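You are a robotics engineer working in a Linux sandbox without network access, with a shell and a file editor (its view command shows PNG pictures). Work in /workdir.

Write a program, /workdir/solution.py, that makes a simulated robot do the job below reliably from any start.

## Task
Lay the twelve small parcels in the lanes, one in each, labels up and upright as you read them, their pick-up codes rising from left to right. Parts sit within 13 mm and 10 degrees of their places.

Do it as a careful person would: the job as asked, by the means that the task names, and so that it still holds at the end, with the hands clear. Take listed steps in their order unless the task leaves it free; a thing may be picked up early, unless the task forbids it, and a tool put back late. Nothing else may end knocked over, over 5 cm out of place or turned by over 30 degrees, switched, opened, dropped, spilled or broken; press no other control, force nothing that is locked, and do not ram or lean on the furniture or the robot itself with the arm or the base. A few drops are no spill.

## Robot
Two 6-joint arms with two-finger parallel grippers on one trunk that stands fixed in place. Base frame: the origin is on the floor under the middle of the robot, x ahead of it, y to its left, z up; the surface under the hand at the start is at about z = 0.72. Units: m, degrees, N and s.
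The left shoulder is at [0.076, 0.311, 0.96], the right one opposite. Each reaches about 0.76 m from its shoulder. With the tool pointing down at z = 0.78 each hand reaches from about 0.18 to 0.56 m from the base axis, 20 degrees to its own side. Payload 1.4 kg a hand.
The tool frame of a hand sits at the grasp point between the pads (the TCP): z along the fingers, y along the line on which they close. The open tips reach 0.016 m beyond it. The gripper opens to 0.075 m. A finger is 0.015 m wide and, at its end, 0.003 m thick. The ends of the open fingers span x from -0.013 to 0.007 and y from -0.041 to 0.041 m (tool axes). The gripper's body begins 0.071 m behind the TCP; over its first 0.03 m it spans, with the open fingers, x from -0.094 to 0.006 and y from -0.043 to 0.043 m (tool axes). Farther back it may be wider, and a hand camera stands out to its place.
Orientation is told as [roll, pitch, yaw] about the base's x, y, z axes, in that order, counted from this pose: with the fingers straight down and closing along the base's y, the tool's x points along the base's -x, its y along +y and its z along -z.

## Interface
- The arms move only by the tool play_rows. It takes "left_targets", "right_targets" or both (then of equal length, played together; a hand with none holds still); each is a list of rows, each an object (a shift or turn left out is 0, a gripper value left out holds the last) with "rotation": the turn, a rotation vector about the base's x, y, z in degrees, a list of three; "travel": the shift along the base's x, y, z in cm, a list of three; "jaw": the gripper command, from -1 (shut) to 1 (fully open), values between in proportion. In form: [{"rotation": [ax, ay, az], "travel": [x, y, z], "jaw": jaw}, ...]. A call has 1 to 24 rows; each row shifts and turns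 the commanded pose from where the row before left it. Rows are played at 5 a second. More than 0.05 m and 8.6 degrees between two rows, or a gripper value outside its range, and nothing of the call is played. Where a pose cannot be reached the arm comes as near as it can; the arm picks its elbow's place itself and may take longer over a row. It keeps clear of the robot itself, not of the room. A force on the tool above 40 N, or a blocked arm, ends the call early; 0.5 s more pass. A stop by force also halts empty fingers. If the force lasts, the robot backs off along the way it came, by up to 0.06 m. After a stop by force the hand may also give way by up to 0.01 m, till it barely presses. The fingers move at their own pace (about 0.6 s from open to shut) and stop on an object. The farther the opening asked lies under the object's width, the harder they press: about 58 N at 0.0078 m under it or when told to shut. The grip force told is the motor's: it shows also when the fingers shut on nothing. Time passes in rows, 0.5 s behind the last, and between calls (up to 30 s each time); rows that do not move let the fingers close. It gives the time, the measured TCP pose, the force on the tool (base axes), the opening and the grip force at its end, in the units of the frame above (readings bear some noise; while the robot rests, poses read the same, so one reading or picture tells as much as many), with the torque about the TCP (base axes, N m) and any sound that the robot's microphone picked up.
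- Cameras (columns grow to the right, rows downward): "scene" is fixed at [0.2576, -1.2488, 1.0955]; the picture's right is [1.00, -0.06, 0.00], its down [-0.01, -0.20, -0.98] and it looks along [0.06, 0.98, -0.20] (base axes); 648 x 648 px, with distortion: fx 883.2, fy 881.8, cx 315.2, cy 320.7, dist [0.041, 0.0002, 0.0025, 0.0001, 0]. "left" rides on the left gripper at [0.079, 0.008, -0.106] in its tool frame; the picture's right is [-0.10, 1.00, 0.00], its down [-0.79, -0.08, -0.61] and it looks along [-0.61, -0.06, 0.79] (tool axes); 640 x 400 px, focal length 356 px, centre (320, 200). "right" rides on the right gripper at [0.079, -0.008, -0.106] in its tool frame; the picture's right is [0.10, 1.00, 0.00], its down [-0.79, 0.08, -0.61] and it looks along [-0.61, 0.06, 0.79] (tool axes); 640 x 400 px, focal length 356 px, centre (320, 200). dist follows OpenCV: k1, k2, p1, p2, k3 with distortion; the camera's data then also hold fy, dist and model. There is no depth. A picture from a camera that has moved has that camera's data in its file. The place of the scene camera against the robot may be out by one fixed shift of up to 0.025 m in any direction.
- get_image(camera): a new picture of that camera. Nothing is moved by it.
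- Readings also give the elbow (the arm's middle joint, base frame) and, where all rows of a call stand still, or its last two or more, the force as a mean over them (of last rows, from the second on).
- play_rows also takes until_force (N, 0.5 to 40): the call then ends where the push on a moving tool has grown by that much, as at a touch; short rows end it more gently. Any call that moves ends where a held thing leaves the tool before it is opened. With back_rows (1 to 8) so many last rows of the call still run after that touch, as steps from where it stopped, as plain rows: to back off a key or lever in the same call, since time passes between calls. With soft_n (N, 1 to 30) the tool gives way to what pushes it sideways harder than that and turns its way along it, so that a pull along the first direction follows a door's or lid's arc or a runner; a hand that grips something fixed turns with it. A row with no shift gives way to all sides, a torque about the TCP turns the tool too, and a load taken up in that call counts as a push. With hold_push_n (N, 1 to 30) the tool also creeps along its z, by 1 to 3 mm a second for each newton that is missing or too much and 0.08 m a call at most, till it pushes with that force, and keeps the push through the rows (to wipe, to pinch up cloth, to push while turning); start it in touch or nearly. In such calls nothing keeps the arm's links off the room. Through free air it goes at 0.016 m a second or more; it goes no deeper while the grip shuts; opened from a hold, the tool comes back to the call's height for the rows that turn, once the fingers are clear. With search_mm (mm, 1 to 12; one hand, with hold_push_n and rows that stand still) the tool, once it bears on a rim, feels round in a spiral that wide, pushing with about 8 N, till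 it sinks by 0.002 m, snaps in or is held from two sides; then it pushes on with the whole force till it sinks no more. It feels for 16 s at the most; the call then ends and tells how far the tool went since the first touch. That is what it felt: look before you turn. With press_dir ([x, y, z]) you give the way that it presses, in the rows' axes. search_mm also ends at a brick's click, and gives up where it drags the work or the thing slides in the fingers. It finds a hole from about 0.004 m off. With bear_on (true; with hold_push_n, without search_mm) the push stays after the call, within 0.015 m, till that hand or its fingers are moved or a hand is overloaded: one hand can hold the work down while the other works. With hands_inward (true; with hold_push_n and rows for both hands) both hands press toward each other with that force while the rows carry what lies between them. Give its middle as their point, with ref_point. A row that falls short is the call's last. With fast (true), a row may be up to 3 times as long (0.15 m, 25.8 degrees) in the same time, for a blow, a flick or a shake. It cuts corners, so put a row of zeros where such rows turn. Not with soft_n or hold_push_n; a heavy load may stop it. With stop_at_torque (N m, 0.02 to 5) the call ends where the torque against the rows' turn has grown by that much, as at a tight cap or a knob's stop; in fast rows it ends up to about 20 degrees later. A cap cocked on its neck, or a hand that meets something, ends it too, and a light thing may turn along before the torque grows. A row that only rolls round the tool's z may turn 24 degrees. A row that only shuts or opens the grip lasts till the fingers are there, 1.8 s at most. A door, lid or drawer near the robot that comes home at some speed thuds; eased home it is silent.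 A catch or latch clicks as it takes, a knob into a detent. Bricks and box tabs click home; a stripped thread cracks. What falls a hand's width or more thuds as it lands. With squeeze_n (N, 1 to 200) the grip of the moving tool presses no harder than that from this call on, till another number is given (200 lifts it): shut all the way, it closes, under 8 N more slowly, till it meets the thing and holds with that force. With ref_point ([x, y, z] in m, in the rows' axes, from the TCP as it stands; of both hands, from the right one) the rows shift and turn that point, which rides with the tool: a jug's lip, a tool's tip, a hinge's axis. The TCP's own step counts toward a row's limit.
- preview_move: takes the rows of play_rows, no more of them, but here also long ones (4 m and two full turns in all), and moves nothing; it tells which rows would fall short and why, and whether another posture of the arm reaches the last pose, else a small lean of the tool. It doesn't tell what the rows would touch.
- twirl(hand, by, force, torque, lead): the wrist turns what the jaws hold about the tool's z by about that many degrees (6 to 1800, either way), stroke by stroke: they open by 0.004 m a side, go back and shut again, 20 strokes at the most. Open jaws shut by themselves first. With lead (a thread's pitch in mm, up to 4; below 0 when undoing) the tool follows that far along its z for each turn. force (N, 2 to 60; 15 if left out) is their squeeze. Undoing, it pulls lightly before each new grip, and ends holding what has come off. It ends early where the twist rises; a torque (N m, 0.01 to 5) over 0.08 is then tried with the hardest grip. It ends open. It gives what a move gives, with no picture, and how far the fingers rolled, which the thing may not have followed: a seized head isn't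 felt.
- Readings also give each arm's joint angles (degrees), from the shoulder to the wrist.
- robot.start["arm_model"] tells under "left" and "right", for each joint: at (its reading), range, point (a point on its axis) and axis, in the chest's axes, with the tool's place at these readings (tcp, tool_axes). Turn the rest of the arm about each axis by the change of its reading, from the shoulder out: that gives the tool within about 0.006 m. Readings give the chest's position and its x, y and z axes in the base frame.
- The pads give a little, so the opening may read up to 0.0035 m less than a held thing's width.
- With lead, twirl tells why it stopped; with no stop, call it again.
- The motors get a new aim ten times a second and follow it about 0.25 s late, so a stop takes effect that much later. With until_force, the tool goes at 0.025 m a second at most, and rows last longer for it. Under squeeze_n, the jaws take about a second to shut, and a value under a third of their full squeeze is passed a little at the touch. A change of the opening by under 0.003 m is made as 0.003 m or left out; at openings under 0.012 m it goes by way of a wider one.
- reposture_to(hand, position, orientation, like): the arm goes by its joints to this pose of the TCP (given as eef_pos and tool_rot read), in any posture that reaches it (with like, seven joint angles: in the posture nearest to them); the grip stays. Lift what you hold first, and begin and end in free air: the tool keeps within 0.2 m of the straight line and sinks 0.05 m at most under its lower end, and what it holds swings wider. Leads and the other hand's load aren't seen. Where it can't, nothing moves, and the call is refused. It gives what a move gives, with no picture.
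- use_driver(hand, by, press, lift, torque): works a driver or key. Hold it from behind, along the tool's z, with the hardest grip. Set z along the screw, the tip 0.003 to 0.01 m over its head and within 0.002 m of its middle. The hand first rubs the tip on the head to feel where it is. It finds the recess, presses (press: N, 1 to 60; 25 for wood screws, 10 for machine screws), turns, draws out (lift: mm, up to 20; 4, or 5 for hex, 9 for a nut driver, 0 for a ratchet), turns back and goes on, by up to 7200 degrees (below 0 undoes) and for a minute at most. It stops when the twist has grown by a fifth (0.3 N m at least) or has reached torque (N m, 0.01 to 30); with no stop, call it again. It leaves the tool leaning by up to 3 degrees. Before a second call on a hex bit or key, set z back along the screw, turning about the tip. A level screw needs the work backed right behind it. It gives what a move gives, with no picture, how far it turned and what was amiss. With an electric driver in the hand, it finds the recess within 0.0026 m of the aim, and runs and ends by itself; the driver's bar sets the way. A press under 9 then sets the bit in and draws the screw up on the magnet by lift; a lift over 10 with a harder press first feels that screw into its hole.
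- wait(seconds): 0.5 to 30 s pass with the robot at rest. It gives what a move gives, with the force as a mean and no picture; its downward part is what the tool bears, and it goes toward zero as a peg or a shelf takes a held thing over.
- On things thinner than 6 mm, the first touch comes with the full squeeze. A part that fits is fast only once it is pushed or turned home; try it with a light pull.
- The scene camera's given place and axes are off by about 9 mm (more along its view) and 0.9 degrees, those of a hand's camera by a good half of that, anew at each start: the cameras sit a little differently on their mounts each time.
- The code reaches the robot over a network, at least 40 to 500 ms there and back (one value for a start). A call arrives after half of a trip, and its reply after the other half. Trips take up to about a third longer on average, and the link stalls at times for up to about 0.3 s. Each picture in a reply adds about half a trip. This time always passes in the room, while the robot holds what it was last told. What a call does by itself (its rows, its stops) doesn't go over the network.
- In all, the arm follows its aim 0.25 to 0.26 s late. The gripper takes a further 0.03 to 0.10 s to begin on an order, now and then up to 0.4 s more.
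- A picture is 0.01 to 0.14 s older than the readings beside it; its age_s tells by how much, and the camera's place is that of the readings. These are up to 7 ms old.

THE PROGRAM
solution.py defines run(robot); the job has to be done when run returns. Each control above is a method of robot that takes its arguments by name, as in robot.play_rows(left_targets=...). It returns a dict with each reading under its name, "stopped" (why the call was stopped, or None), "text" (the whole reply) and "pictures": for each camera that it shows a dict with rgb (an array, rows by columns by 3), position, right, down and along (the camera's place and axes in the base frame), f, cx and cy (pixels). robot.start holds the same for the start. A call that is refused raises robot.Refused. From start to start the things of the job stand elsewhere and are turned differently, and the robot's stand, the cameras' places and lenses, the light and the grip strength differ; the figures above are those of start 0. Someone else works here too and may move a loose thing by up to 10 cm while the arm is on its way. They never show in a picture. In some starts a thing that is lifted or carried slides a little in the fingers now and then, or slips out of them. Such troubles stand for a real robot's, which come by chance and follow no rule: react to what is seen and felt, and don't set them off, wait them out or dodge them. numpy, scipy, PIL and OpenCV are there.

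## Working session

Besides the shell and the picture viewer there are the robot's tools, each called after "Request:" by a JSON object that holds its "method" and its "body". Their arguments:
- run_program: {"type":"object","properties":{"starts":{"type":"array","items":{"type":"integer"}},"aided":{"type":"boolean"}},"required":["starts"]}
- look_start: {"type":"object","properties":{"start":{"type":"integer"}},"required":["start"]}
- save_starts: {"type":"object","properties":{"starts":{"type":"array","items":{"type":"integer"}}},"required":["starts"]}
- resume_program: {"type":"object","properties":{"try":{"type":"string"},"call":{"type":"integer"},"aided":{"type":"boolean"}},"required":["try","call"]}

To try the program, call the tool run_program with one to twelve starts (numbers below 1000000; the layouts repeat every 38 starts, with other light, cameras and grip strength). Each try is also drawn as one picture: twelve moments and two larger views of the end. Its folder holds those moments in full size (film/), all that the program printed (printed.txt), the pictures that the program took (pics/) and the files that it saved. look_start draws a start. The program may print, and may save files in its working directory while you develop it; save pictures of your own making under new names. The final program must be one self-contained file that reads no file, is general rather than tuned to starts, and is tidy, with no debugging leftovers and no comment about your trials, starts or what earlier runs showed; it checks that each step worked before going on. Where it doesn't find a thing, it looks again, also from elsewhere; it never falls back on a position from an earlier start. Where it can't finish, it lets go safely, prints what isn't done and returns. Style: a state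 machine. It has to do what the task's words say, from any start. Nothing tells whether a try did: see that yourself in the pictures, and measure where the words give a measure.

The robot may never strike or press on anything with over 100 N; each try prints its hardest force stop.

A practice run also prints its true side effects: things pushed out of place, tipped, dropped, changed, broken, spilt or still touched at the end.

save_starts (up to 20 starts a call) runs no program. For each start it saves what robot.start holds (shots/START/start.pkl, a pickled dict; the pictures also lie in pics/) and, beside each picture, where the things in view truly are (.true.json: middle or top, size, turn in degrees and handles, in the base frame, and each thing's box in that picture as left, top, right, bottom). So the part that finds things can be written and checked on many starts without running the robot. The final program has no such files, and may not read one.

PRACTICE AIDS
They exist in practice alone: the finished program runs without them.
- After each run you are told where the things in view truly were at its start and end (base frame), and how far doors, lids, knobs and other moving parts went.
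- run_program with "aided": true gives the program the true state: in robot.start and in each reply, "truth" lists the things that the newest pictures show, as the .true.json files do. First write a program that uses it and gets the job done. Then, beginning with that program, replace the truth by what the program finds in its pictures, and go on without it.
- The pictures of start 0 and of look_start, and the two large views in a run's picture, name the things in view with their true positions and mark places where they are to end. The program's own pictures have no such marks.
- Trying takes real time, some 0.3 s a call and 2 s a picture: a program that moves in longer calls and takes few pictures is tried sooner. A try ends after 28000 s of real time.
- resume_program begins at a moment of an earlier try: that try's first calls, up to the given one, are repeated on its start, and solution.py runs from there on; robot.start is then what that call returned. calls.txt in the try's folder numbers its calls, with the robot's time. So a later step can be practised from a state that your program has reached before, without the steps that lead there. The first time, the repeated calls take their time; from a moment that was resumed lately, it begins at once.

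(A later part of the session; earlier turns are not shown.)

Request:
{"method": "run_program", "body": {"starts": [24,7,9,26,28,35]}}

```text
start 24: the program ran to its end; ended at 930 s after 453 calls; force stops 0; side effects: none; picture: runs/010_start24/film.png
truly, at the start (base frame, m): small parcel middle [0.319, -0.183, 0.737], turned -95.0 degrees; small parcel middle [0.47, -0.18, 0.75], turned -90.0 degrees; small parcel middle [0.274, 0.114, 0.734], turned 90.0 degrees; small parcel middle [0.247, -0.398, 0.741], turned -11.0 degrees; small parcel middle [0.271, 0.208, 0.735], turned 79.0 degrees; small parcel middle [0.245, 0.452, 0.738], turned 160.0 degrees; small parcel middle [0.47, 0.324, 0.747], turned -90.0 degrees; small parcel middle [0.277, -0.105, 0.741], turned 87.0 degrees; small parcel middle [0.266, 0.315, 0.739], turned -70.0 degrees; small parcel middle [0.47, 0.036, 0.746], turned -90.0 degrees; small parcel middle [0.266, -0.289, 0.737], turned 93.0 degrees; small parcel middle [0.254, 0.007, 0.739], turned -83.0 degrees
truly, at the end (base frame, m): small parcel middle [0.471, 0.396, 0.749], turned -91.0 degrees; small parcel middle [0.468, 0.324, 0.75], turned -91.0 degrees; small parcel middle [0.469, 0.252, 0.746], turned -92.0 degrees; small parcel middle [0.472, 0.179, 0.753], turned -90.0 degrees; small parcel middle [0.469, 0.107, 0.747], turned -90.0 degrees; small parcel middle [0.47, 0.038, 0.75], turned -90.0 degrees; small parcel middle [0.468, -0.037, 0.747], turned -89.0 degrees; small parcel middle [0.469, -0.108, 0.753], turned -90.0 degrees; small parcel middle [0.47, -0.18, 0.751], turned -88.0 degrees; small parcel middle [0.471, -0.254, 0.746], turned -90.0 degrees; small parcel middle [0.469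, -0.326, 0.749], turned -90.0 degrees; small parcel middle [0.469, -0.398, 0.751], turned -89.0 degrees; door lever middle [0.089, 0.822, 1.021], turned to -0.0 degrees (shut 0.0, open 40.0)
truly, parts that move: door lever turns from 0 (shut) to 40 (open) degrees: -0 at the start, -0 to -0 on the way, -0 at the end
Not in place: []

start 7: the program ran to its end; ended at 1033 s after 572 calls; force stops 0; side effects: none; picture: runs/010_start7/film.png
truly, at the start (base frame, m): small parcel middle [0.356, -0.138, 0.737], turned 67.0 degrees; small parcel middle [0.57, -0.13, 0.75], turned -90.0 degrees; small parcel middle [0.403, 0.142, 0.734], turned -87.0 degrees; small parcel middle [0.365, -0.351, 0.741], turned 57.0 degrees; small parcel middle [0.358, 0.233, 0.735], turned 101.0 degrees; small parcel middle [0.387, 0.439, 0.738], turned 51.0 degrees; small parcel middle [0.57, 0.372, 0.747], turned -92.0 degrees; small parcel middle [0.394, -0.028, 0.741], turned 89.0 degrees; small parcel middle [0.391, 0.324, 0.739], turned 92.0 degrees; small parcel middle [0.57, 0.086, 0.746], turned -90.0 degrees; small parcel middle [0.388, -0.238, 0.737], turned 96.0 degrees; small parcel middle [0.37, 0.059, 0.739], turned -99.0 degrees
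truly, at the end (base frame, m): small parcel middle [0.571, 0.445, 0.749], turned -89.0 degrees; small parcel middle [0.569, 0.373, 0.75], turned -91.0 degrees; small parcel middle [0.572, 0.3, 0.746], turned -92.0 degrees; small parcel middle [0.57, 0.228, 0.753], turned -90.0 degrees; small parcel middle [0.571, 0.156, 0.747], turned -90.0 degrees; small parcel middle [0.572, 0.085, 0.75], turned -91.0 degrees; small parcel middle [0.57, 0.011, 0.747], turned -91.0 degrees; small parcel middle [0.571, -0.059, 0.753], turned -90.0 degrees; small parcel middle [0.567, -0.13, 0.751], turned -91.0 degrees; small parcel middle [0.571, -0.203, 0.746], turned -90.0 degrees; small parcel middle [0.568, -0.275, 0.749], turned -91.0 degrees; small parcel middle [0.57, -0.346, 0.751], turned -89.0 degrees
Not in place: [(7, 1, 4, 6)]

start 9: the program ran to its end; ended at 1928 s after 1139 calls; force stops 8, the hardest at 47 N; side effects: small on the floor; picture: runs/010_start9/film.png
truly, at the start (base frame, m): small parcel middle [0.424, -0.192, 0.737], turned -96.0 degrees; small parcel middle [0.62, -0.18, 0.75], turned -90.0 degrees; small parcel middle [0.471, 0.074, 0.734], turned -68.0 degrees; small parcel middle [0.415, -0.446, 0.741], turned -149.0 degrees; small parcel middle [0.407, 0.184, 0.735], turned 78.0 degrees; small parcel middle [0.432, 0.437, 0.738], turned 5.0 degrees; small parcel middle [0.62, 0.324, 0.747], turned -90.0 degrees; small parcel middle [0.422, -0.116, 0.741], turned 88.0 degrees; small parcel middle [0.444, 0.273, 0.739], turned -90.0 degrees; small parcel middle [0.62, 0.036, 0.746], turned -90.0 degrees; small parcel middle [0.402, -0.301, 0.737], turned 91.0 degrees; small parcel middle [0.403, -0.042, 0.739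], turned -86.0 degrees; door lever middle [0.239, 0.822, 1.021], turned to -0.0 degrees (shut 0.0, open 40.0)
truly, at the end (base frame, m): small parcel middle [0.622, 0.395, 0.749], turned -91.0 degrees; small parcel middle [0.62, 0.323, 0.75], turned -90.0 degrees; small parcel middle [0.621, 0.177, 0.753], turned -89.0 degrees; small parcel middle [0.62, 0.107, 0.747], turned -90.0 degrees; small parcel middle [0.62, 0.034, 0.75], turned -91.0 degrees; small parcel middle [0.615, -0.039, 0.747], turned -90.0 degrees; small parcel middle [0.618, -0.109, 0.753], turned -90.0 degrees; small parcel middle [0.619, -0.183, 0.751], turned -91.0 degrees; small parcel middle [0.62, -0.252, 0.746], turned -90.0 degrees; small parcel middle [0.618, -0.396, 0.751], turned -91.0 degrees; door lever middle [0.239, 0.822, 1.021], turned to -0.0 degrees (shut 0.0, open 40.0)
truly, parts that move: door lever turns from 0 (shut) to 40 (open) degrees: -0 at the start, -0 to -0 on the way, -0 at the end
CHECK ended early: stopped in row 2 (right hand): the force on the tool passed its limit at 44 N (the readings are from after the stop); the commanded pose is now the measured one
RECOVER ended early: stopped in row 7 (right hand): the force on the tool passed its limit at 40 N (the readings are from after the stop); the commanded pose is now the measured one
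RECOVER ended early: stopped in row 5 (right hand): the force on the tool passed its limit at 44 N (the readings are from after the stop); the commanded pose is now the measured one
RECOVER ended early: stopped in row 7 (right hand): the force on the tool passed its limit at 42 N (the readings are from after the stop); the commanded pose is now the measured one
RECOVER ended early: stopped in row 5 (right hand): the force on the tool passed its limit at 47 N (the readings are from after the stop); the commanded pose is now the measured one
RECOVER ended early: stopped in row 5 (right hand): the force on the tool passed its limit at 46 N (the readings are from after the stop); the commanded pose is now the measured one
RECOVER ended early: stopped in row 6 (right hand): the force on the tool passed its limit at 43 N (the readings are from after the stop); the commanded pose is now the measured one
RECOVER ended early: stopped in row 4 (right hand): the force on the tool passed its limit at 46 N (the readings are from after the stop); the commanded pose is now the measured one
Not in place: [(7, 4, 1, 5)]

start 26: the program ran to its end; ended at 1107 s after 609 calls; force stops 0; side effects: none; picture: runs/010_start26/film.png
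truly, at the start (base frame, m): small parcel middle [0.367, -0.008, 0.737], turned -89.0 degrees; small parcel middle [0.57, -0.03, 0.75], turned -90.0 degrees; small parcel middle [0.364, 0.3, 0.734], turned 89.0 degrees; small parcel middle [0.377, -0.29, 0.741], turned -116.0 degrees; small parcel middle [0.396, 0.374, 0.735], turned 88.0 degrees; small parcel middle [0.377, 0.588, 0.738], turned 131.0 degrees; small parcel middle [0.57, 0.474, 0.747], turned -90.0 degrees; small parcel middle [0.389, 0.071, 0.741], turned 92.0 degrees; small parcel middle [0.379, 0.463, 0.739], turned 97.0 degrees; small parcel middle [0.57, 0.186, 0.746], turned -90.0 degrees; small parcel middle [0.392, -0.156, 0.737], turned 83.0 degrees; small parcel middle [0.357, 0.169, 0.739], turned -93.0 degrees
truly, at the end (base frame, m): small parcel middle [0.573, 0.544, 0.749], turned -89.0 degrees; small parcel middle [0.57, 0.471, 0.75], turned -91.0 degrees; small parcel middle [0.571, 0.4, 0.746], turned -91.0 degrees; small parcel middle [0.57, 0.328, 0.753], turned -89.0 degrees; small parcel middle [0.571, 0.257, 0.747], turned -90.0 degrees; small parcel middle [0.571, 0.184, 0.75], turned -90.0 degrees; small parcel middle [0.567, 0.114, 0.747], turned -90.0 degrees; small parcel middle [0.569, 0.04, 0.753], turned -90.0 degrees; small parcel middle [0.568, -0.031, 0.751], turned -91.0 degrees; small parcel middle [0.57, -0.102, 0.746], turned -89.0 degrees; small parcel middle [0.569, -0.175, 0.749], turned -90.0 degrees; small parcel middle [0.571, -0.246, 0.751], turned -88.0 degrees
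PICK_UP ended early: stopped in row 6 (left hand): the held thing left the tool; the commanded pose is now the measured one
PICK_UP ended early: stopped in row 6 (right hand): the held thing left the tool; the commanded pose is now the measured one
Not in place: []

start 28: the program ran to its end; ended at 2149 s after 1358 calls; force stops 0; side effects: none; picture: runs/010_start28/film.png
truly, at the start (base frame, m): small parcel middle [0.317, -0.234, 0.737], turned -74.0 degrees; small parcel middle [0.47, -0.23, 0.75], turned -90.0 degrees; small parcel middle [0.264, 0.063, 0.734], turned 93.0 degrees; small parcel middle [0.269, -0.5, 0.741], turned -2.0 degrees; small parcel middle [0.259, 0.144, 0.735], turned 83.0 degrees; small parcel middle [0.283, 0.415, 0.738], turned -116.0 degrees; small parcel middle [0.47, 0.274, 0.747], turned -90.0 degrees; small parcel middle [0.268, -0.15, 0.741], turned 88.0 degrees; small parcel middle [0.271, 0.263, 0.739], turned -115.0 degrees; small parcel middle [0.47, -0.014, 0.746], turned -90.0 degrees; small parcel middle [0.273, -0.336, 0.737], turned 100.0 degrees; small parcel middle [0.286, -0.072, 0.739], turned 96.0 degrees
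truly, at the end (base frame, m): small parcel middle [0.469, 0.345, 0.749], turned -90.0 degrees; small parcel middle [0.47, 0.274, 0.75], turned -90.0 degrees; small parcel middle [0.469, 0.202, 0.746], turned -90.0 degrees; small parcel middle [0.469, 0.129, 0.753], turned -90.0 degrees; small parcel middle [0.47, 0.057, 0.747], turned -90.0 degrees; small parcel middle [0.47, -0.015, 0.75], turned -89.0 degrees; small parcel middle [0.47, -0.087, 0.747], turned -90.0 degrees; small parcel middle [0.465, -0.159, 0.753], turned -90.0 degrees; small parcel middle [0.469, -0.23, 0.751], turned -91.0 degrees; small parcel middle [0.47, -0.302, 0.746], turned -90.0 degrees; small parcel middle [0.464, -0.374, 0.749], turned -90.0 degrees; small parcel middle [0.468, -0.445, 0.751], turned -90.0 degrees
Not in place: []

start 35: the program ran to its end; ended at 1984 s after 1462 calls; force stops 0; side effects: none; picture: runs/010_start35/film.png
truly, at the start (base frame, m): small parcel middle [0.289, -0.127, 0.737], turned -90.0 degrees; small parcel middle [0.567, -0.115, 0.738], turned 180.0 degrees; small parcel middle [0.291, 0.127, 0.734], turned 71.0 degrees; small parcel middle [0.275, -0.329, 0.741], turned -107.0 degrees; small parcel middle [0.281, 0.258, 0.735], turned 69.0 degrees; small parcel middle [0.304, 0.48, 0.738], turned -153.0 degrees; small parcel middle [0.47, 0.374, 0.747], turned -90.0 degrees; small parcel middle [0.287, -0.048, 0.741], turned 92.0 degrees; small parcel middle [0.279, 0.356, 0.739], turned -90.0 degrees; small parcel middle [0.47, 0.086, 0.746], turned -90.0 degrees; small parcel middle [0.3, -0.223, 0.737], turned 94.0 degrees; small parcel middle [0.282, 0.031, 0.739], turned -94.0 degrees
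truly, at the end (base frame, m): small parcel middle [0.289, -0.127, 0.737], turned -90.0 degrees; small parcel middle [0.567, -0.115, 0.738], turned 180.0 degrees; small parcel middle [0.291, 0.127, 0.734], turned 71.0 degrees; small parcel middle [0.275, -0.329, 0.741], turned -107.0 degrees; small parcel middle [0.471, 0.157, 0.747], turned -90.0 degrees; small parcel middle [0.47, 0.084, 0.75], turned -90.0 degrees; small parcel middle [0.467, 0.012, 0.747], turned -89.0 degrees; small parcel middle [0.468, -0.059, 0.753], turned -90.0 degrees; small parcel middle [0.279, 0.356, 0.739], turned -90.0 degrees; small parcel middle [0.468, -0.203, 0.746], turned -90.0 degrees; small parcel middle [0.3, -0.223, 0.737], turned 94.0 degrees; small parcel middle [0.282, 0.031, 0.739], turned -94.0 degrees
PICK_UP ended early: stopped in row 5 (left hand): the held thing left the tool; the commanded pose is now the measured one
PICK_UP ended early: stopped in row 6 (right hand): the held thing left the tool; the commanded pose is now the measured one
Not in place: [(7, 3, 4, 0), (7, 0, 2, 1), (7, 0, 1, 2), (7, 0, 5, 3), (7, 2, 8, 0), (7, 4, 1, 5), (7, 0, 3, 5)]
```

```bash
cd /workdir; cat > dev/brief.sh <<'EOF'
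#!/bin/bash
# compact log
grep -v -E '  sway|  settle| (PICK_UP|SET_DOWN|CHECK|CHOOSE|INSPECT|HAND_OVER|ROUTE)$' runs/$1/notes.txt | grep -v '^  0\.\|^ *-\?[0-9]\.[0-9]* ' | sed -E "s/Grip\(hand='(.)[a-z]*', facing=/G(\1 /; s/offset=//; s/pitch=//; s/array//; s/np.float64//; s/\(7, (.), (.), (.)\)/7\1\2\3/g; s/  +/ /g" | cut -c1-170
EOF
chmod +x dev/brief.sh; dev/brief.sh 010_start9 | head -330
```

```text
 0 0 0.0 ORIENT
 3 4 2.4 SURVEY
 52 82 53.1 calibration True [ 0.627 -0.005 -0.083 0.001 -0.002 -0.001 0.161 -1.394 -0.209 1.512 -0.593 -0.813 0.535 4.705 -1.191 -0.443 0.001 0.002 -0.008 0.047 -0.054 0
 53 143 65.9 parcels 12 
 7012 n=4 [-196.4 -192.1 16.3] yaw -6.1 tilt 0 [124. 56. 32.6]
 7021c n=3 [ 0.4 -180.1 29.8] yaw -0.5 tilt 0 [116. 52. 35.6]
 7035 n=4 [-149.8 73.9 14.5] yaw 21.9 tilt 0 [124. 56. 29.1]
 7053 n=5 [-205.3 -446.6 20. ] yaw -58.7 tilt 0 [124. 56. 40.1]
 7120 n=5 [-189. 437.1 18.1] yaw 95.1 tilt 0 [124. 56. 36.2]
 7146 n=2 [ 1.3 325. 26.1] yaw -0.3 tilt 0 [124. 56. 28.2]
 7280 n=3 [-177.1 273.3 18.7] yaw 0.2 tilt 0 [124. 56. 37.3]
 7304 n=4 [-1.1 35.6 26.3] yaw 0.1 tilt 0 [124. 56. 28.5]
 7340c n=5 [-218.2 -300.9 17.5] yaw -178.4 tilt 0 [116. 52. 34.9]
 7415 n=3 [-216.5 -42.3 19.9] yaw 4.2 tilt 0 [124. 56. 39.9]
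 ?c n=0 [-212.7 183.7 14.9] yaw 168.8 tilt 180 [111.6 50.7 29.9]
 ?c n=0 [-198.7 -116.4 21.8] yaw 177.8 tilt 180 [116.5 48.1 43.6]
 53 147 65.9 move None [-0.213 0.184 0.015] 169 G(l 180, 0.025, 0) False
 55 167 91.7 box 1.0 [-1.7 0.8 -0. 0. -0. 0.3]
 58 172 97.6 shut [-0.4 -1. 0.2 0.1 0.3 -0.2] 0.0516 22.8
 62 191 110.2 read [((0.9188655614852905), 7102, ([ -67.8, 3.2, -4.3, 4.6, -179.8, 0.2]))]
 62 191 110.2 grasp [ 6.1 3.7 0.8 -0. 0.3 1.7]
 66 203 118.9 taken [ 0.6 1.1 -0.3 -0.1 -0.2 -0.3] 0.0516 0.0516
 70 217 128.9 onward 1.9657 [-0.225 0.144 0. ] 15.0
 72 224 134.3 held [-1. 0.2 -0.1 -0.1 -0.1 0.1] 0.0516
 74 229 138.8 down [ 0.5 0.5 1.2 0. 0. -0.1] [0.9, 2.0, 1.1]
 77 234 142.4 label [-0.2 0.3 0.3 0.3 0.8 0.3]
 77 235 142.4 move None [-0.199 -0.116 0.022] 178 G(r 180, 0.025, 0) False
 79 239 146.9 box 1.0 [-0. 2. -0. 0. -0. 0.6]
 82 244 152.6 shut [ 1.8 0.8 -0.8 0.2 -0.1 -0. ] 0.0498 20.5
 87 264 166.2 read [((0.9211871027946472), 7208, ([ -69.6, -3.7, -2.7, -1.7, -179.8, 1.9]))]
 87 264 166.2 grasp [ 5.8 -5.4 -2. -0.8 0.7 -0.3]
 93 280 177.6 taken [-0.5 -0.3 0. 0. -0.2 0.1] 0.0498 0.0498
 97 295 187.3 onward 2.6364 [-0.225 -0.12 0. ] 0.0
 99 304 192.7 held [-1.2 0.3 0.4 0.2 -0.1 0.1] 0.0498
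 101 310 197.2 down [-0.8 -0.2 0.1 0. 0. -0.1] [-0.3, 0.4, -0.5]
 104 315 200.3 label [-2.5 1. -0.8 0.1 0.7 0.1]
 104 316 200.3 move 7415 [-0.217 -0.042 0.02 ] 4 G(r 0, 0.0, -26) (([ 0. , -0.396, 0.012]), 0)
 107 329 211.0 label [ 1.9 3.5 -1.2 -1.2 1.2 0.1]
 112 337 219.7 shut [-1.4 -0.1 -0.4 -0. 0.2 -0. ] 0.0537 22.5
 115 347 225.7 held [ 2.3 0.3 -1.9 -0.5 0.4 0.4] 0.0537
 117 352 230.1 down [ 0.2 -0. -2. 0. 0.2 0.1] [-3.2, 0.6, -0.8]
 122 359 234.8 label [ 0.7 0.4 -1.3 -1. 1.3 -0.7]
 122 361 234.8 move 7035 [-0.15 0.074 0.015] 22 G(l 0, 0.0, -26) (([0. , 0.252, 0.012]), 0)
 127 371 245.8 label [ 2.2 -0.1 -1. -0.3 4.1 0.4]
 130 376 251.8 shut [ 2.8 -0.2 -0.4 0.3 -0. 0.1] 0.0549 21.9
 133 385 256.7 held [ 1. -0.4 -0.4 -0.5 3.5 -0.2] 0.0549
 135 391 261.1 down [ 0.8 0.8 0.3 0. -0.1 -0.1] [0.8, -0.6, -0.1]
 138 395 264.3 label False
 140 398 266.3 label [ 1.7 -1.5 -0.6 -0.5 4.4 -0.6]
 140 399 266.3 move 7102 [-0.225 0.144 0.015] 15 G(l 0, 0.0, -34) (([0. , 0.108, 0.012]), 0)
 142 404 271.6 label False
 144 408 274.7 label [-0.2 -1.3 -0.3 0.1 1.7 0.1]
 147 414 282.2 shut [-0.2 -0.1 0. -0.1 0. 0.1] 0.0516 20.2
 150 422 287.6 held [-0.9 0.3 -1. 0.4 0.5 -0. ] 0.0516
 154 431 294.4 down [ 0.4 0.2 0.5 -0.2 -0.1 -0. ] [0.5, -0.1, 2.1]
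 157 435 297.8 label False
 159 437 299.9 label [-0.1 -0.5 -0. 0.2 0.8 0. ]
 159 439 299.9 move 7208 [-0.227 -0.119 0.021] 0 G(r 0, 0.0, -34) (([ 0. , -0.108, 0.012]), 0)
 164 448 310.4 label [ 2.4 2.5 -1.3 -0.5 1.3 -0.3]
 168 453 317.3 shut [ 0.1 1.3 -0.4 0.1 -0.3 -0.1] 0.0498 21.5
 171 460 322.7 held [ 0.5 0.5 -1.3 -0.4 0.7 0.3] 0.0498
 173 464 326.9 down [-0.3 -0.5 1.5 0.1 0. -0.1] [0.7, -0.6, -1.3]
 178 469 331.4 label False
 180 472 333.5 label [-1.8 0.4 -1. -0.2 1.4 0.2]
 180 474 333.5 move 7340 [-0.218 -0.301 0.017] -178 G(r 180, 0.0, 0) (([-0.145, -0.336, 0. ]), -75)
 182 478 339.1 label [-2.8 -1.1 -1.2 0. -1.4 -0.1]
 185 483 345.1 shut [-0.4 0.7 -1.4 0.3 0.4 0. ] 0.0516 22.4
 188 491 351.3 held [-2.2 0.2 -3. -0.3 -0.6 0.1] 0.0516
 192 497 358.3 down [ 0.3 -0.1 -1.4 -0.2 -0.1 0. ] [0.6, -0.3, -0.9]
 195 501 362.0 label [ 2.3 -0.3 -1.1 -0.1 -1.6 -0.2]
 195 502 362.0 move 7340 [-0.145 -0.338 0.016] -75 G(r 0, 0.0, -26) (([ 0. , -0.324, 0.012]), 0)
 198 509 370.6 label False
 200 511 373.3 label [ 0.1 -1. -0.8 0.6 1.2 0.2]
 203 517 380.9 shut [-0.3 -0.3 -1.5 -0. -0.1 -0.2] 0.0519 21.9
 206 526 386.2 held [-0.7 0.9 -1.3 -0.4 0.4 -0.1] 0.0519
 208 531 390.5 down [ 1.2 0.6 2. 0. -0.1 -0.1] [-1.7, 0.5, -0.2]
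 211 534 393.7 label False
 213 537 395.8 label [-0.1 0.2 -1.1 0.1 1.5 -0.2]
 213 539 395.8 move 7012 [-0.196 -0.192 0.016] -6 G(r 0, 0.0, 0) (([-0.165, -0.096, 0. ]), -75)
 215 543 400.9 label [ 2.4 1.9 -0.6 -0.9 2. 0.4]
 218 548 407.1 shut [ 0.9 -0.3 -0.1 0.2 -0.1 0. ] 0.0519 21.6
 221 556 412.5 held [ 0.4 0.3 -1. -0.5 1.4 -0.1] 0.0519
 223 560 416.9 down [-1.1 0.1 -1.3 -0.2 -0.1 -0. ] [2.2, 0.0, -0.3]
 226 564 420.3 label [ 0.6 -1.5 -0.5 -0.9 1.6 -0.3]
 226 565 420.3 move 7012 [-0.166 -0.097 0.016] -75 G(l 0, 0.0, -26) (([0. , 0.396, 0.012]), 0)
 229 574 431.4 label [ 3. -4.4 0. -1.4 1. -0.2]
 232 578 437.6 shut [-0. -0.1 1.2 -0. 0.3 0.2] 0.0516 20.8
 235 585 444.2 held [ 0.7 0.3 0.3 -1.3 1. -0.1] 0.0516
 237 590 448.6 down [ 0.9 1.3 -0.7 0.1 -0.1 0.2] [-0.3, 1.0, 0.1]
 240 592 451.8 label False
 242 594 453.6 label [ 2.3 0.2 -0.1 -0.9 1.3 -0. ]
 242 596 453.6 move 7053 [-0.205 -0.447 0.02 ] -59 G(r 0, 0.0, 0) (([-0.165, -0.096, 0. ]), -75)
 245 603 461.8 label [ 0.3 2.3 -0.6 -1. -0.4 -0.2]
 248 607 467.9 shut [-1.2 -0.8 -2. -0.1 0.1 -0.1] 0.0516 22.5
 251 614 473.1 held [ 0.4 -0.1 -1.8 -0.3 -2.4 -0.3] 0.0516
 253 618 477.6 down [-0.6 0.2 0. -0.1 -0. 0.2] [0.4, 0.4, -1.6]
 256 622 480.8 label [ 2.3 -0.7 -0. -0.4 -1.3 0. ]
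 256 622 480.8 move 7053 [-0.165 -0.098 0.02 ] -75 G(l 0, 0.0, -26) (([0. , 0.18 , 0.012]), 0)
 259 631 491.6 label [ 2.4 -4.7 0.2 -0.7 -2.7 -0.4]
 263 635 498.8 shut [-3.8 -0.7 -2.7 0.1 0.4 0.4] 0.0516 22.8
 266 642 504.2 held [ 0.2 -0.1 -0.1 0. -3.1 -0.1] 0.0516
 268 646 508.5 down [ 1.3 -0.2 3.6 0. -0.4 0.2] [0.9, -0.3, -0.5]
 271 649 511.6 label False
 273 651 513.5 label [ 1.5 -4. -0. -0.2 -2.4 0.8]
 273 654 513.5 move 7304 [-0.001 0.036 0.026] 0 G(l 0, -0.025, -34) (([-0.165, -0.096, 0. ]), 0)
 275 658 519.4 label [ 0.4 1. 0.2 0.1 -0.1 -0. ]
 280 664 528.6 shut [-0.2 1.3 -1.7 0.1 -0.1 -0.3] 0.0513 21.0
 283 668 533.0 held False 0.0513
 289 677 542.8 down [-0.2 -0.8 4.1 0. 0.1 0.2] [-0.1, -0.3, 0.5]
 292 680 545.9 label [ 1. -0.2 0. 0.2 -0.1 -1.1]
 292 681 545.9 move 7304 [-0.164 -0.097 0.014] -1 G(r 0, 0.0, -26) (([ 0. , -0.252, 0.012]), 0)
 295 687 555.4 label [ 2.1 2.7 -0.3 -0.2 0.9 0.2]
 298 690 561.5 shut [-0.9 -0.2 -1.9 -0.2 0.3 0.1] 0.051 21.7
 301 695 566.3 held [-0. -0.5 -0.7 -0. -0.1 0. ] 0.051
 303 698 570.6 down [-0.1 0.1 -0.9 -0. 0.3 0.2] [-2.9, -0.4, 0.6]
 306 702 573.7 label False
 308 704 575.6 label [ 0.1 1. -0.3 0.2 0.5 0.6]
 308 704 575.6 move 7120 [-0.189 0.437 0.018] 95 G(l 0, -0.025, -34) (([0. , 0.036, 0.012]), 0)
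 313 712 586.0 label [ 1.7 -2. -0.6 -0. 1.4 0.1]
 317 716 593.3 shut [-1.1 1.4 -1.2 0.1 0.3 -0.1] 0.0534 21.1
 322 725 600.8 held [-0. 0.1 0.1 -0.2 0.9 0.2] 0.0534
 325 730 606.5 down [ 0. 0.8 0.6 0.1 0.2 -0. ] [2.9, -1.6, -1.7]
 328 733 609.6 label [-1.2 -0.1 -0.4 0.1 1.9 -0.6]
 328 735 609.6 move 7146 [0.001 0.325 0.026] 0 G(l 0, 0.0, -26) (([-0.165, 0.144, 0. ]), 0)
 330 739 615.0 label False
 332 741 617.1 label [ 0.8 -2. 0.2 1.1 1.4 -0.2]
 336 746 625.3 shut [ 0.5 0.9 -0.1 -0.2 -0.1 -0.2] 0.051 21.6
 339 752 630.1 held [-1.7 -0.4 2.1 1.5 2. -0.8] 0.051
 342 758 635.8 down [ 0.6 -0.5 1.3 -0. -0.2 0.1] [0.4, 0.9, -0.1]
 345 761 639.3 label False
 347 764 642.0 label [-0.9 -0.8 -0.2 0.4 1.2 0.2]
 347 764 642.0 move 7146 [-0.166 0.143 0.014] 0 G(r 0, -0.025, -34) (([ 0. , -0.036, 0.012]), 0)
 350 771 651.4 label [1.9 1.4 1.2 1.3 1. 0.2]
 353 775 657.4 shut [-0.2 0.4 -0.8 0. -0.1 -0. ] 0.0513 22.6
 356 781 662.2 held [-1.5 -0.1 1.5 1.2 1.4 -0.5] 0.0513
 359 786 667.7 down [-1.5 -1.1 -0.9 0. 0.3 0. ] [-0.9, -0.5, -0.6]
 364 791 672.4 label [-2.3 -3.2 0.6 1.2 1.4 -0.2]
 364 793 672.4 move 7021 [ 0. -0.18 0.03] -1 G(r 0, 0.0, -26) (([-0.165, 0.072, 0. ]), 0)
 366 797 677.1 label False
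 368 799 679.4 label [ 1.2 1.6 -0.6 0.3 1.2 0.9]
 374 805 689.9 shut [ 1.7 -1.4 2.8 0. -0.4 0.2] 0.0498 22.5
 377 810 694.7 held [ 0.2 0.7 -0.1 0.3 0.4 -0.2] 0.0498
 379 814 699.1 down [ 0.6 0.8 1.1 0. -0.2 -0.2] [-0.3, 0.0, -1.0]
 382 817 702.6 label False
 384 820 704.7 label [-0.3 0.6 -0.4 0.4 0.8 -0.2]
 384 820 704.7 move 7021 [-0.165 0.072 0.017] 0 G(l 0, 0.0, -26) (([0. , 0.324, 0.012]), 0)
 387 826 714.2 label False
 389 829 717.3 label [ 0.5 -0.9 -0.4 0.5 0.9 0.1]
 392 834 724.8 shut [ 0.1 0.4 -0.6 0.2 0.3 0.1] 0.0498 22.3
 397 842 731.5 held [0. 0.1 0.4 0.1 0.4 0.3] 0.0498
 401 848 738.2 down [ 1.1 -0. 3.9 -0.1 -0.2 0.2] [-0.7, -0.5, 0.2]
 406 854 742.9 label False
 408 857 745.2 label [ 0.9 -0.5 -0.2 0.4 1. 0.5]
 408 859 745.2 move 7280 [-0.177 0.273 0.019] 0 G(l 0, 0.0, 0) (([-0.165, 0.12 , 0. ]), 60)
 410 864 750.4 label [ 2.1 -0.1 -0.7 0.4 -0.8 0.2]
 413 868 756.5 shut [ 1.1 -0.1 -0.6 -0. -0.2 0.2] 0.0546 21.8
 416 876 761.6 held [ 0.5 0.3 -1.5 -0.1 -3.3 -0.3] 0.0546
 418 881 766.1 down [ 0.3 -0.5 -0.3 0.1 -0. 0.2] [1.4, -0.4, -1.5]
 423 887 770.9 label [ 0.4 -0.2 -0.8 0.6 -0.2 0.6]
 423 887 770.9 move 7280 [-0.165 0.12 0.018] 61 G(r 0, 0.0, -26) (([ 0. , -0.18 , 0.012]), 0)
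 426 896 780.8 label [ 1.9 2.1 0.2 -0.5 -2.5 -0.1]
 430 903 788.4 shut [-0.9 -0.1 -2.3 0. -0.1 0. ] 0.0543 21.9
 433 910 793.9 held [ 0.6 -0.1 0.7 -0.5 -3.2 0.3] 0.0543
 435 914 798.1 down [ 1.6 0.1 2.1 0.4 -0.3 -0.2] [-0.6, -0.1, -0.7]
 438 917 801.6 label False
 442 921 805.1 label [-1. -1.6 -0.7 -0.4 -1.4 -0.4]
 442 921 805.1 SURVEY
 500 1006 867.1 parcels 12 
 7012 n=2 [ 7.1 398.6 22. ] yaw 0.5 tilt 0 [124. 52.6 32.6]
 7021c n=2 [ 2.6 325.2 27.2] yaw 0.5 tilt 0 [116. 50.8 35.6]
 7035 n=3 [ 0.7 250.5 26.9] yaw -0.3 tilt 0 [124. 55.9 29.1]
 7053 n=2 [ 1. 177.1 32.6] yaw 1.5 tilt 0 [124. 52.6 40.1]
 7102c n=2 [ -2.5 108.8 29.8] yaw 0.3 tilt 0 [111.6 52.6 29.9]
 7120 n=2 [-1.2 35.8 28.9] yaw -0.8 tilt 0 [124. 54.4 36.2]
 7146 n=2 [ -2.8 -37.8 25.3] yaw -0.0 tilt 0 [124. 52.3 28.2]
 7208c n=2 [ -1.2 -106.6 30.8] yaw 0.1 tilt 0 [116.5 50.8 43.6]
 7280 n=3 [ -2.3 -184. 31.2] yaw -1.8 tilt 0 [124. 55.3 37.3]
 7304 n=3 [ -0.7 -253.2 25.6] yaw 0.1 tilt 0 [124. 52. 28.5]
 7340c n=2 [ 6. -326.3 20.8] yaw -0.6 tilt 0 [116. 52.9 34.9]
 7415 n=3 [ 2.3 -396.1 28.9] yaw 0.5 tilt 0 [124. 54.7 39.9]
 500 1006 867.1 move 7012 [0.007 0.399 0.022] 1 G(l 0, 0.0, -26) (([0. , 0.396, 0.012]), 0)
 502 1019 889.5 label [-1. -3.9 1.9 -2. -1.7 -1.5]
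 509 1026 900.0 shut [ 3.8 -0.3 1.7 0.1 -0.5 -0. ] 0.0519 21.1
 512 1031 903.6 held [-4.9 0.6 5. -1.2 1. -0.5] 0.0519
 517 1038 911.7 down [ 1.6 -0.2 -0.3 -0. 0.1 -0. ] [-1.6, 0.6, -0.2]
 520 1042 915.2 label False
 522 1044 917.3 label [ 2. -0.2 -0.2 -1. 1.3 -0.5]
 522 1044 917.3 move 7340 [ 0.006 -0.326 0.021] -1 G(r 0, 0.0, -26) (([ 0. , -0.324, 0.012]), 0)
 525 1050 924.6 label False
 529 1054 928.6 label [-0.6 1.8 1.2 0.2 -1.1 0.3]
 535 1062 938.3 shut [ 5.1 -0.1 2.1 -0.2 -0.7 -0. ] 0.0519 22.2
 538 1067 941.7 held [-3.5 0.5 5.1 0.5 0.3 -0.1] 0.0516
 541 1073 947.2 down [-0.2 0.6 1.8 -0. 0.1 0.2] [-0.8, 0.4, -0.7]
 544 1076 950.4 label False
 546 1079 952.5 label [-1.2 0.6 -1.2 0.4 1.6 0.3]
 546 1079 952.5 SURVEY
 606 1186 1039.9 parcels 12 
 7012 n=2 [ -6.3 392.8 36.9] yaw -2.4 tilt 0 [124. 52.9 32.6]
 7021c n=3 [ 1.4 324.4 29.4] yaw 0.4 tilt 0 [116. 50.8 35.6]
 7035 n=3 [ 3.4 250.3 24.3] yaw -0.8 tilt 0 [124. 55.9 29.1]
 7053 n=3 [ 2.2 176.8 31.6] yaw 1.2 tilt 0 [124. 52.6 40.1]
 7102c n=2 [ -2.4 110.4 29.4] yaw 0.4 tilt 0 [111.6 52.6 29.9]
 7120 n=2 [ 1.7 32.9 25.4] yaw -1.1 tilt 0 [124. 54.4 36.2]
 7146 n=2 [ -6.3 -38.5 28.5] yaw 0.1 tilt 0 [124. 52.3 28.2]
 7208c n=4 [ -1.1 -107.8 30.8] yaw -0.0 tilt 0 [116.5 50.8 43.6]
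 7280 n=5 [ -0.2 -182.7 28.9] yaw -0.9 tilt 0 [124. 55.3 37.3]
 7304 n=3 [ 0.9 -252.5 23.9] yaw 0.2 tilt 0 [124. 52. 28.5]
 7340c n=3 [ -0.3 -324.6 26.9] yaw 0.2 tilt 0 [116. 52.9 34.9]
 7415 n=4 [ 2.8 -396.4 28.7] yaw 0.1 tilt 0 [124. 54.7 39.9]
 606 1186 1039.9 move 7012 [-0.006 0.393 0.037] -2 G(l 0, 0.0, -26) (([0. , 0.396, 0.012]), 0)
 608 1190 1046.1 label False
 610 1192 1048.2 label False
 610 1192 1048.2 SURVEY
 658 1271 1101.0 parcels 12 
 7012 n=3 [ 1. 395.1 28.6] yaw -0.9 tilt 0 [124. 52.9 32.6]
 7021c n=2 [ 1.5 324.3 29.3] yaw 0.3 tilt 0 [116. 50.8 35.6]
 7035 n=2 [ 2. 250.3 25.8] yaw -0.7 tilt 0 [124. 55.9 29.1]
 7053 n=3 [ 1.9 176.9 32.1] yaw 1.3 tilt 0 [124. 52.6 40.1]
 7102c n=2 [ -3.8 109.4 31.4] yaw 0.6 tilt 0 [111.6 52.6 29.9]
 7120 n=2 [ 0.8 33.4 26.4] yaw -1.0 tilt 0 [124. 54.4 36.2]
 7146 n=2 [ -3.2 -38.4 26.1] yaw -0.2 tilt 0 [124. 52.3 28.2]
 7208c n=2 [ -0.1 -108.6 30.4] yaw -0.1 tilt 0 [116.5 50.8 43.6]
 7280 n=3 [ -1. -183.4 29.6] yaw -1.3 tilt 0 [124. 55.3 37.3]
 7304 n=2 [ -2.9 -253. 27.7] yaw -0.4 tilt 0 [124. 52. 28.5]
 7340c n=2 [ 6.1 -324.5 20. ] yaw 0.2 tilt 0 [116. 52.9 34.9]
 7415 n=3 [ 5.5 -396.6 25.8] yaw 0.0 tilt 0 [124. 54.7 39.9]
 658 1272 1101.0 move 7415 [ 0.005 -0.397 0.026] 0 G(r 0, 0.0, -34) (([ 0. , -0.396, 0.012]), 0)
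 660 1287 1125.1 label [-0.2 2.5 1. 0.2 -0.2 0.4]
 663 1291 1130.9 shut [-0.1 -0.5 -1.6 0.1 0.1 0.2] 0.054 22.0
 666 1296 1134.1 held [-0.7 0.8 0.8 0. 0.8 -0.5] 0.054
 669 1301 1139.7 down [ 1.3 -1.1 0.9 -0.2 -0.1 -0.1] [0.4, -0.4, 0.1]
 672 1304 1143.2 label False
 676 1308 1147.2 label [-2.9 0.9 -1. -0.6 1.8 -0.5]
 676 1308 1147.2 move 7340 [ 0.006 -0.325 0.02 ] 0 G(r 0, 0.0, -26) (([ 0. , -0.324, 0.012]), 0)
 678 1310 1149.7 label False
 680 1313 1152.3 label [-1.5 1.9 1.4 0.3 -1.2 -0. ]
 688 1322 1165.2 shut [ 1.9 -0.1 -5.7 -0.2 -0.8 -0.2] 0.0519 21.1
 691 1327 1168.8 held [-5. 0.4 5.2 0.2 0.5 0.1] 0.0516
 694 1334 1174.5 down [-0.5 0.2 0.5 -0.1 0.1 -0.1] [-0.1, 0.6, -0.5]
 697 1340 1182.3 label False
 ! 698 stopped in row 2 (right hand): the force on the tool passed its limit at 44 N (the readings are from after the stop); the commanded pose is now the measured one ['
 698 1342 1183.8 STOP stopped in row 2 (right hand): the force on the tool passed its limit at 44 N (the readings are from after the stop); the commanded pose is now the 
 698 1342 1183.8 RECOVER
 ! 699 stopped in row 7 (right hand): the force on the tool passed its limit at 40 N (the readings are from after the stop); the commanded pose is now the measured one ['
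 699 1344 1185.9 STOP stopped in row 7 (right hand): the force on the tool passed its limit at 40 N (the readings are from after the stop); the commanded pose is now the 
 699 1344 1185.9 RECOVER
 ! 700 stopped in row 5 (right hand): the force on the tool passed its limit at 44 N (the readings are from after the stop); the commanded pose is now the measured one ['
 700 1345 1187.4 STOP stopped in row 5 (right hand): the force on the tool passed its limit at 44 N (the readings are from after the stop); the commanded pose is now the 
 700 1345 1187.4 RECOVER
 ! 701 stopped in row 7 (right hand): the force on the tool passed its limit at 42 N (the readings are from after the stop); the commanded pose is now the measured one ['
 701 1347 1189.4 STOP stopped in row 7 (right hand): the force on the tool passed its limit at 42 N (the readings are from after the stop); the commanded pose is now the 
 701 1347 1189.4 RECOVER
 ! 702 stopped in row 5 (right hand): the force on the tool passed its limit at 47 N (the readings are from after the stop); the commanded pose is now the measured one ['
 702 1348 1190.9 STOP stopped in row 5 (right hand): the force on the tool passed its limit at 47 N (the readings are from after the stop); the commanded pose is now the 
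 702 1348 1190.9 RECOVER
 ! 703 stopped in row 5 (right hand): the force on the tool passed its limit at 46 N (the readings are from after the stop); the commanded pose is now the measured one ['
 703 1349 1192.4 STOP stopped in row 5 (right hand): the force on the tool passed its limit at 46 N (the readings are from after the stop); the commanded pose is now the 
 703 1349 1192.4 RECOVER
 ! 704 stopped in row 6 (right hand): the force on the tool passed its limit at 43 N (the readings are from after the stop); the commanded pose is now the measured one ['
 704 1350 1194.3 STOP stopped in row 6 (right hand): the force on the tool passed its limit at 43 N (the readings are from after the stop); the commanded pose is now the 
 704 1350 1194.3 RECOVER
 ! 705 stopped in row 4 (right hand): the force on the tool passed its limit at 46 N (the readings are from after the stop); the commanded pose is now the measured one ['
 705 1351 1195.8 STOP stopped in row 4 (right hand): the force on the tool passed its limit at 46 N (the readings are from after the stop); the commanded pose is now the 
 705 1351 1195.8 RECOVER
 706 1354 1199.9 SURVEY
 752 1440 1250.2 parcels 12 
 7012 n=2 [ 1.5 395.1 28.2] yaw -1.0 tilt 0 [124. 52.9 32.6]
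 7021c n=2 [ 0.2 323.9 30.7] yaw 0.3 tilt 0 [116. 50.8 35.6]
 7035 n=3 [ 0.8 250.3 26.8] yaw -0.5 tilt 0 [124. 55.9 29.1]
 7053 n=3 [ 1.2 176.8 32.6] yaw 1.4 tilt 0 [124. 52.6 40.1]
 7102c n=2 [ -2.4 108.6 29.6] yaw 0.2 tilt 0 [111.6 52.6 29.9]
 7120 n=2 [ 1.6 31.2 25. ] yaw -1.3 tilt 0 [124. 54.4 36.2]
 7146 n=2 [ -2.2 -37.5 24.1] yaw -0.0 tilt 0 [124. 52.3 28.2]
 7208c n=2 [ -1.3 -106.7 30.8] yaw 0.1 tilt 0 [116.5 50.8 43.6]
 7280 n=2 [ 2.4 -179.9 25.5] yaw -0.4 tilt 0 [124. 55.3 37.3]
 7304 n=3 [ -1.5 -253.1 26.9] yaw 0.2 tilt 0 [124. 52. 28.5]
 7340c n=2 [ 2.3 -317.7 37.9] yaw 0.8 tilt 6 [116. 52.9 34.9]
 7415 n=2 [ 5. -398.8 23.2] yaw -0.6 tilt 0 [124. 55. 39.9]
 752 1440 1250.2 move 7340 [ 0.002 -0.318 0.038] 1 G(r 0, 0.0, -26) (([ 0. , -0.324, 0.012]), 0)
 754 1458 1278.5 label False
 756 1461 1280.9 label [ 1.8 -0.9 -1.4 -1. 0.2 -0.6]
 760 1466 1288.8 shut [-3.8 -1.2 -5.1 0.3 0.5 0.2] 0.0519 20.5
 763 1472 1292.0 held [ 1.2 1. -3.7 0.2 -7.1 -0.6] 0.0519
 771 1485 1305.6 down [-0.5 -0.3 -2.3 -0.1 -0. -0. ] [3.2, 0.6, 0.1]
 774 1491 1313.5 label False
 ! 775 None ["right hand out of reach, approached as far as the arm can: row 1 (row 1: the arm can't take that pose from this posture; short by 0.01 m and 0.0 degrees)"]
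 776 1494 1314.9 label False
 776 1494 1314.9 SURVEY
 ! 777 None ["right hand out of reach, approached as far as the arm can: row 1 (row 1: the arm can't take that pose from this posture; short by 0.008 m and 0.0 degrees)"]
 ! 821 None ['heard: thud']
 832 1657 1413.3 parcels 11 
 7012 n=2 [ -5.8 393.1 36.4] yaw -2.2 tilt 0 [124. 52.9 32.6]
 7021c n=2 [ 2.5 324.8 28.2] yaw 0.3 tilt 0 [116. 50.8 35.6]
 7035 n=3 [ 5.8 250.5 20.9] yaw -0.8 tilt 0 [124. 55.9 29.1]
 7053 n=3 [ 2.4 176.8 31.5] yaw 1.2 tilt 0 [124. 52.6 40.1]
 7102c n=3 [ -1.3 109.6 28.2] yaw 0.3 tilt 0 [111.6 52.6 29.9]
 7120 n=2 [ 0.6 34. 27.2] yaw -1.0 tilt 0 [124. 54.4 36.2]
 7146 n=2 [ -5.7 -38.5 28.3] yaw 0.1 tilt 0 [124. 52.3 28.2]
 7208c n=2 [ -0.7 -107.9 31.3] yaw -0.1 tilt 0 [116.5 50.8 43.6]
 7280 n=4 [ -0.1 -182.1 28.9] yaw -0.9 tilt 0 [124. 55.3 37.3]
 7304 n=4 [ -0.3 -252.5 25.5] yaw 0.2 tilt 0 [124. 52. 28.5]
 7415 n=2 [ -0.4 -396. 27.4] yaw -0.3 tilt 0 [124. 55. 39.9]
 832 1657 1413.3 SURVEY
 894 1784 1519.7 parcels 11 
 7012 n=3 [ 1.5 395.1 28.4] yaw -0.7 tilt 0 [124. 52.9 32.6]
 7021c n=3 [ 2.2 325.2 27.9] yaw 0.4 tilt 0 [116. 50.8 35.6]
 7035 n=2 [ 3.3 249.7 24.3] yaw -0.9 tilt 0 [124. 55.9 29.1]
 7053 n=4 [ 1.8 176.8 32.1] yaw 1.4 tilt 0 [124. 52.6 40.1]
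 7102c n=2 [ -0.5 108.8 26.6] yaw 0.0 tilt 0 [111.6 52.6 29.9]
 7120 n=2 [ 2.3 30.8 23.7] yaw -1.3 tilt 0 [124. 54.4 36.2]
 7146 n=2 [ -2.9 -37.9 25.7] yaw -0.1 tilt 0 [124. 52.3 28.2]
 7208c n=3 [ -1.3 -109.3 32.3] yaw -0.2 tilt 0 [116.5 50.8 43.6]
 7280 n=2 [ 0.5 -181.4 27.9] yaw -0.8 tilt 0 [124. 55.3 37.3]
 7304 n=3 [ 0.7 -252. 24.5] yaw 0.3 tilt 0 [124. 52. 28.5]
 7415 n=2 [ 4.4 -397.8 23.9] yaw -0.4 tilt 0 [124. 55. 39.9]
 894 1784 1519.7 SURVEY
 947 1905 1610.9 parcels 11 
 7012 n=2 [ 6. 397.5 23.3] yaw -0.2 tilt 0 [124. 52.9 32.6]
 7021c n=2 [ 0.7 324. 29.8] yaw 0.4 tilt 0 [116. 50.8 35.6]
 7035 n=3 [ 1.5 249.7 25.9] yaw -0.6 tilt 0 [124. 55.9 29.1]
 7053 n=2 [ 1.2 176.9 32.2] yaw 1.5 tilt 0 [124. 52.6 40.1]
 7102c n=2 [ -2.3 108.3 29.1] yaw 0.2 tilt 0 [111.6 52.6 29.9]
 7120 n=2 [-0.3 34.9 28. ] yaw -0.9 tilt 0 [124. 54.4 36.2]
 7146 n=3 [ -2.4 -38.9 26.5] yaw -0.0 tilt 0 [124. 52.3 28.2]
 7208c n=2 [ -2.4 -107.4 33.1] yaw 0.5 tilt 0 [116.5 50.8 43.6]
 7280 n=3 [ -0.5 -183.1 29.8] yaw -1.2 tilt 0 [124. 55.3 37.3]
 7304 n=3 [ -1.2 -253.3 26.6] yaw 0.1 tilt 0 [124. 52. 28.5]
 7415 n=3 [ -0.8 -396.6 28.9] yaw 0.2 tilt 0 [124. 55. 39.9]
 947 1905 1610.9 SURVEY
 991 1993 1663.1 parcels 11 
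```

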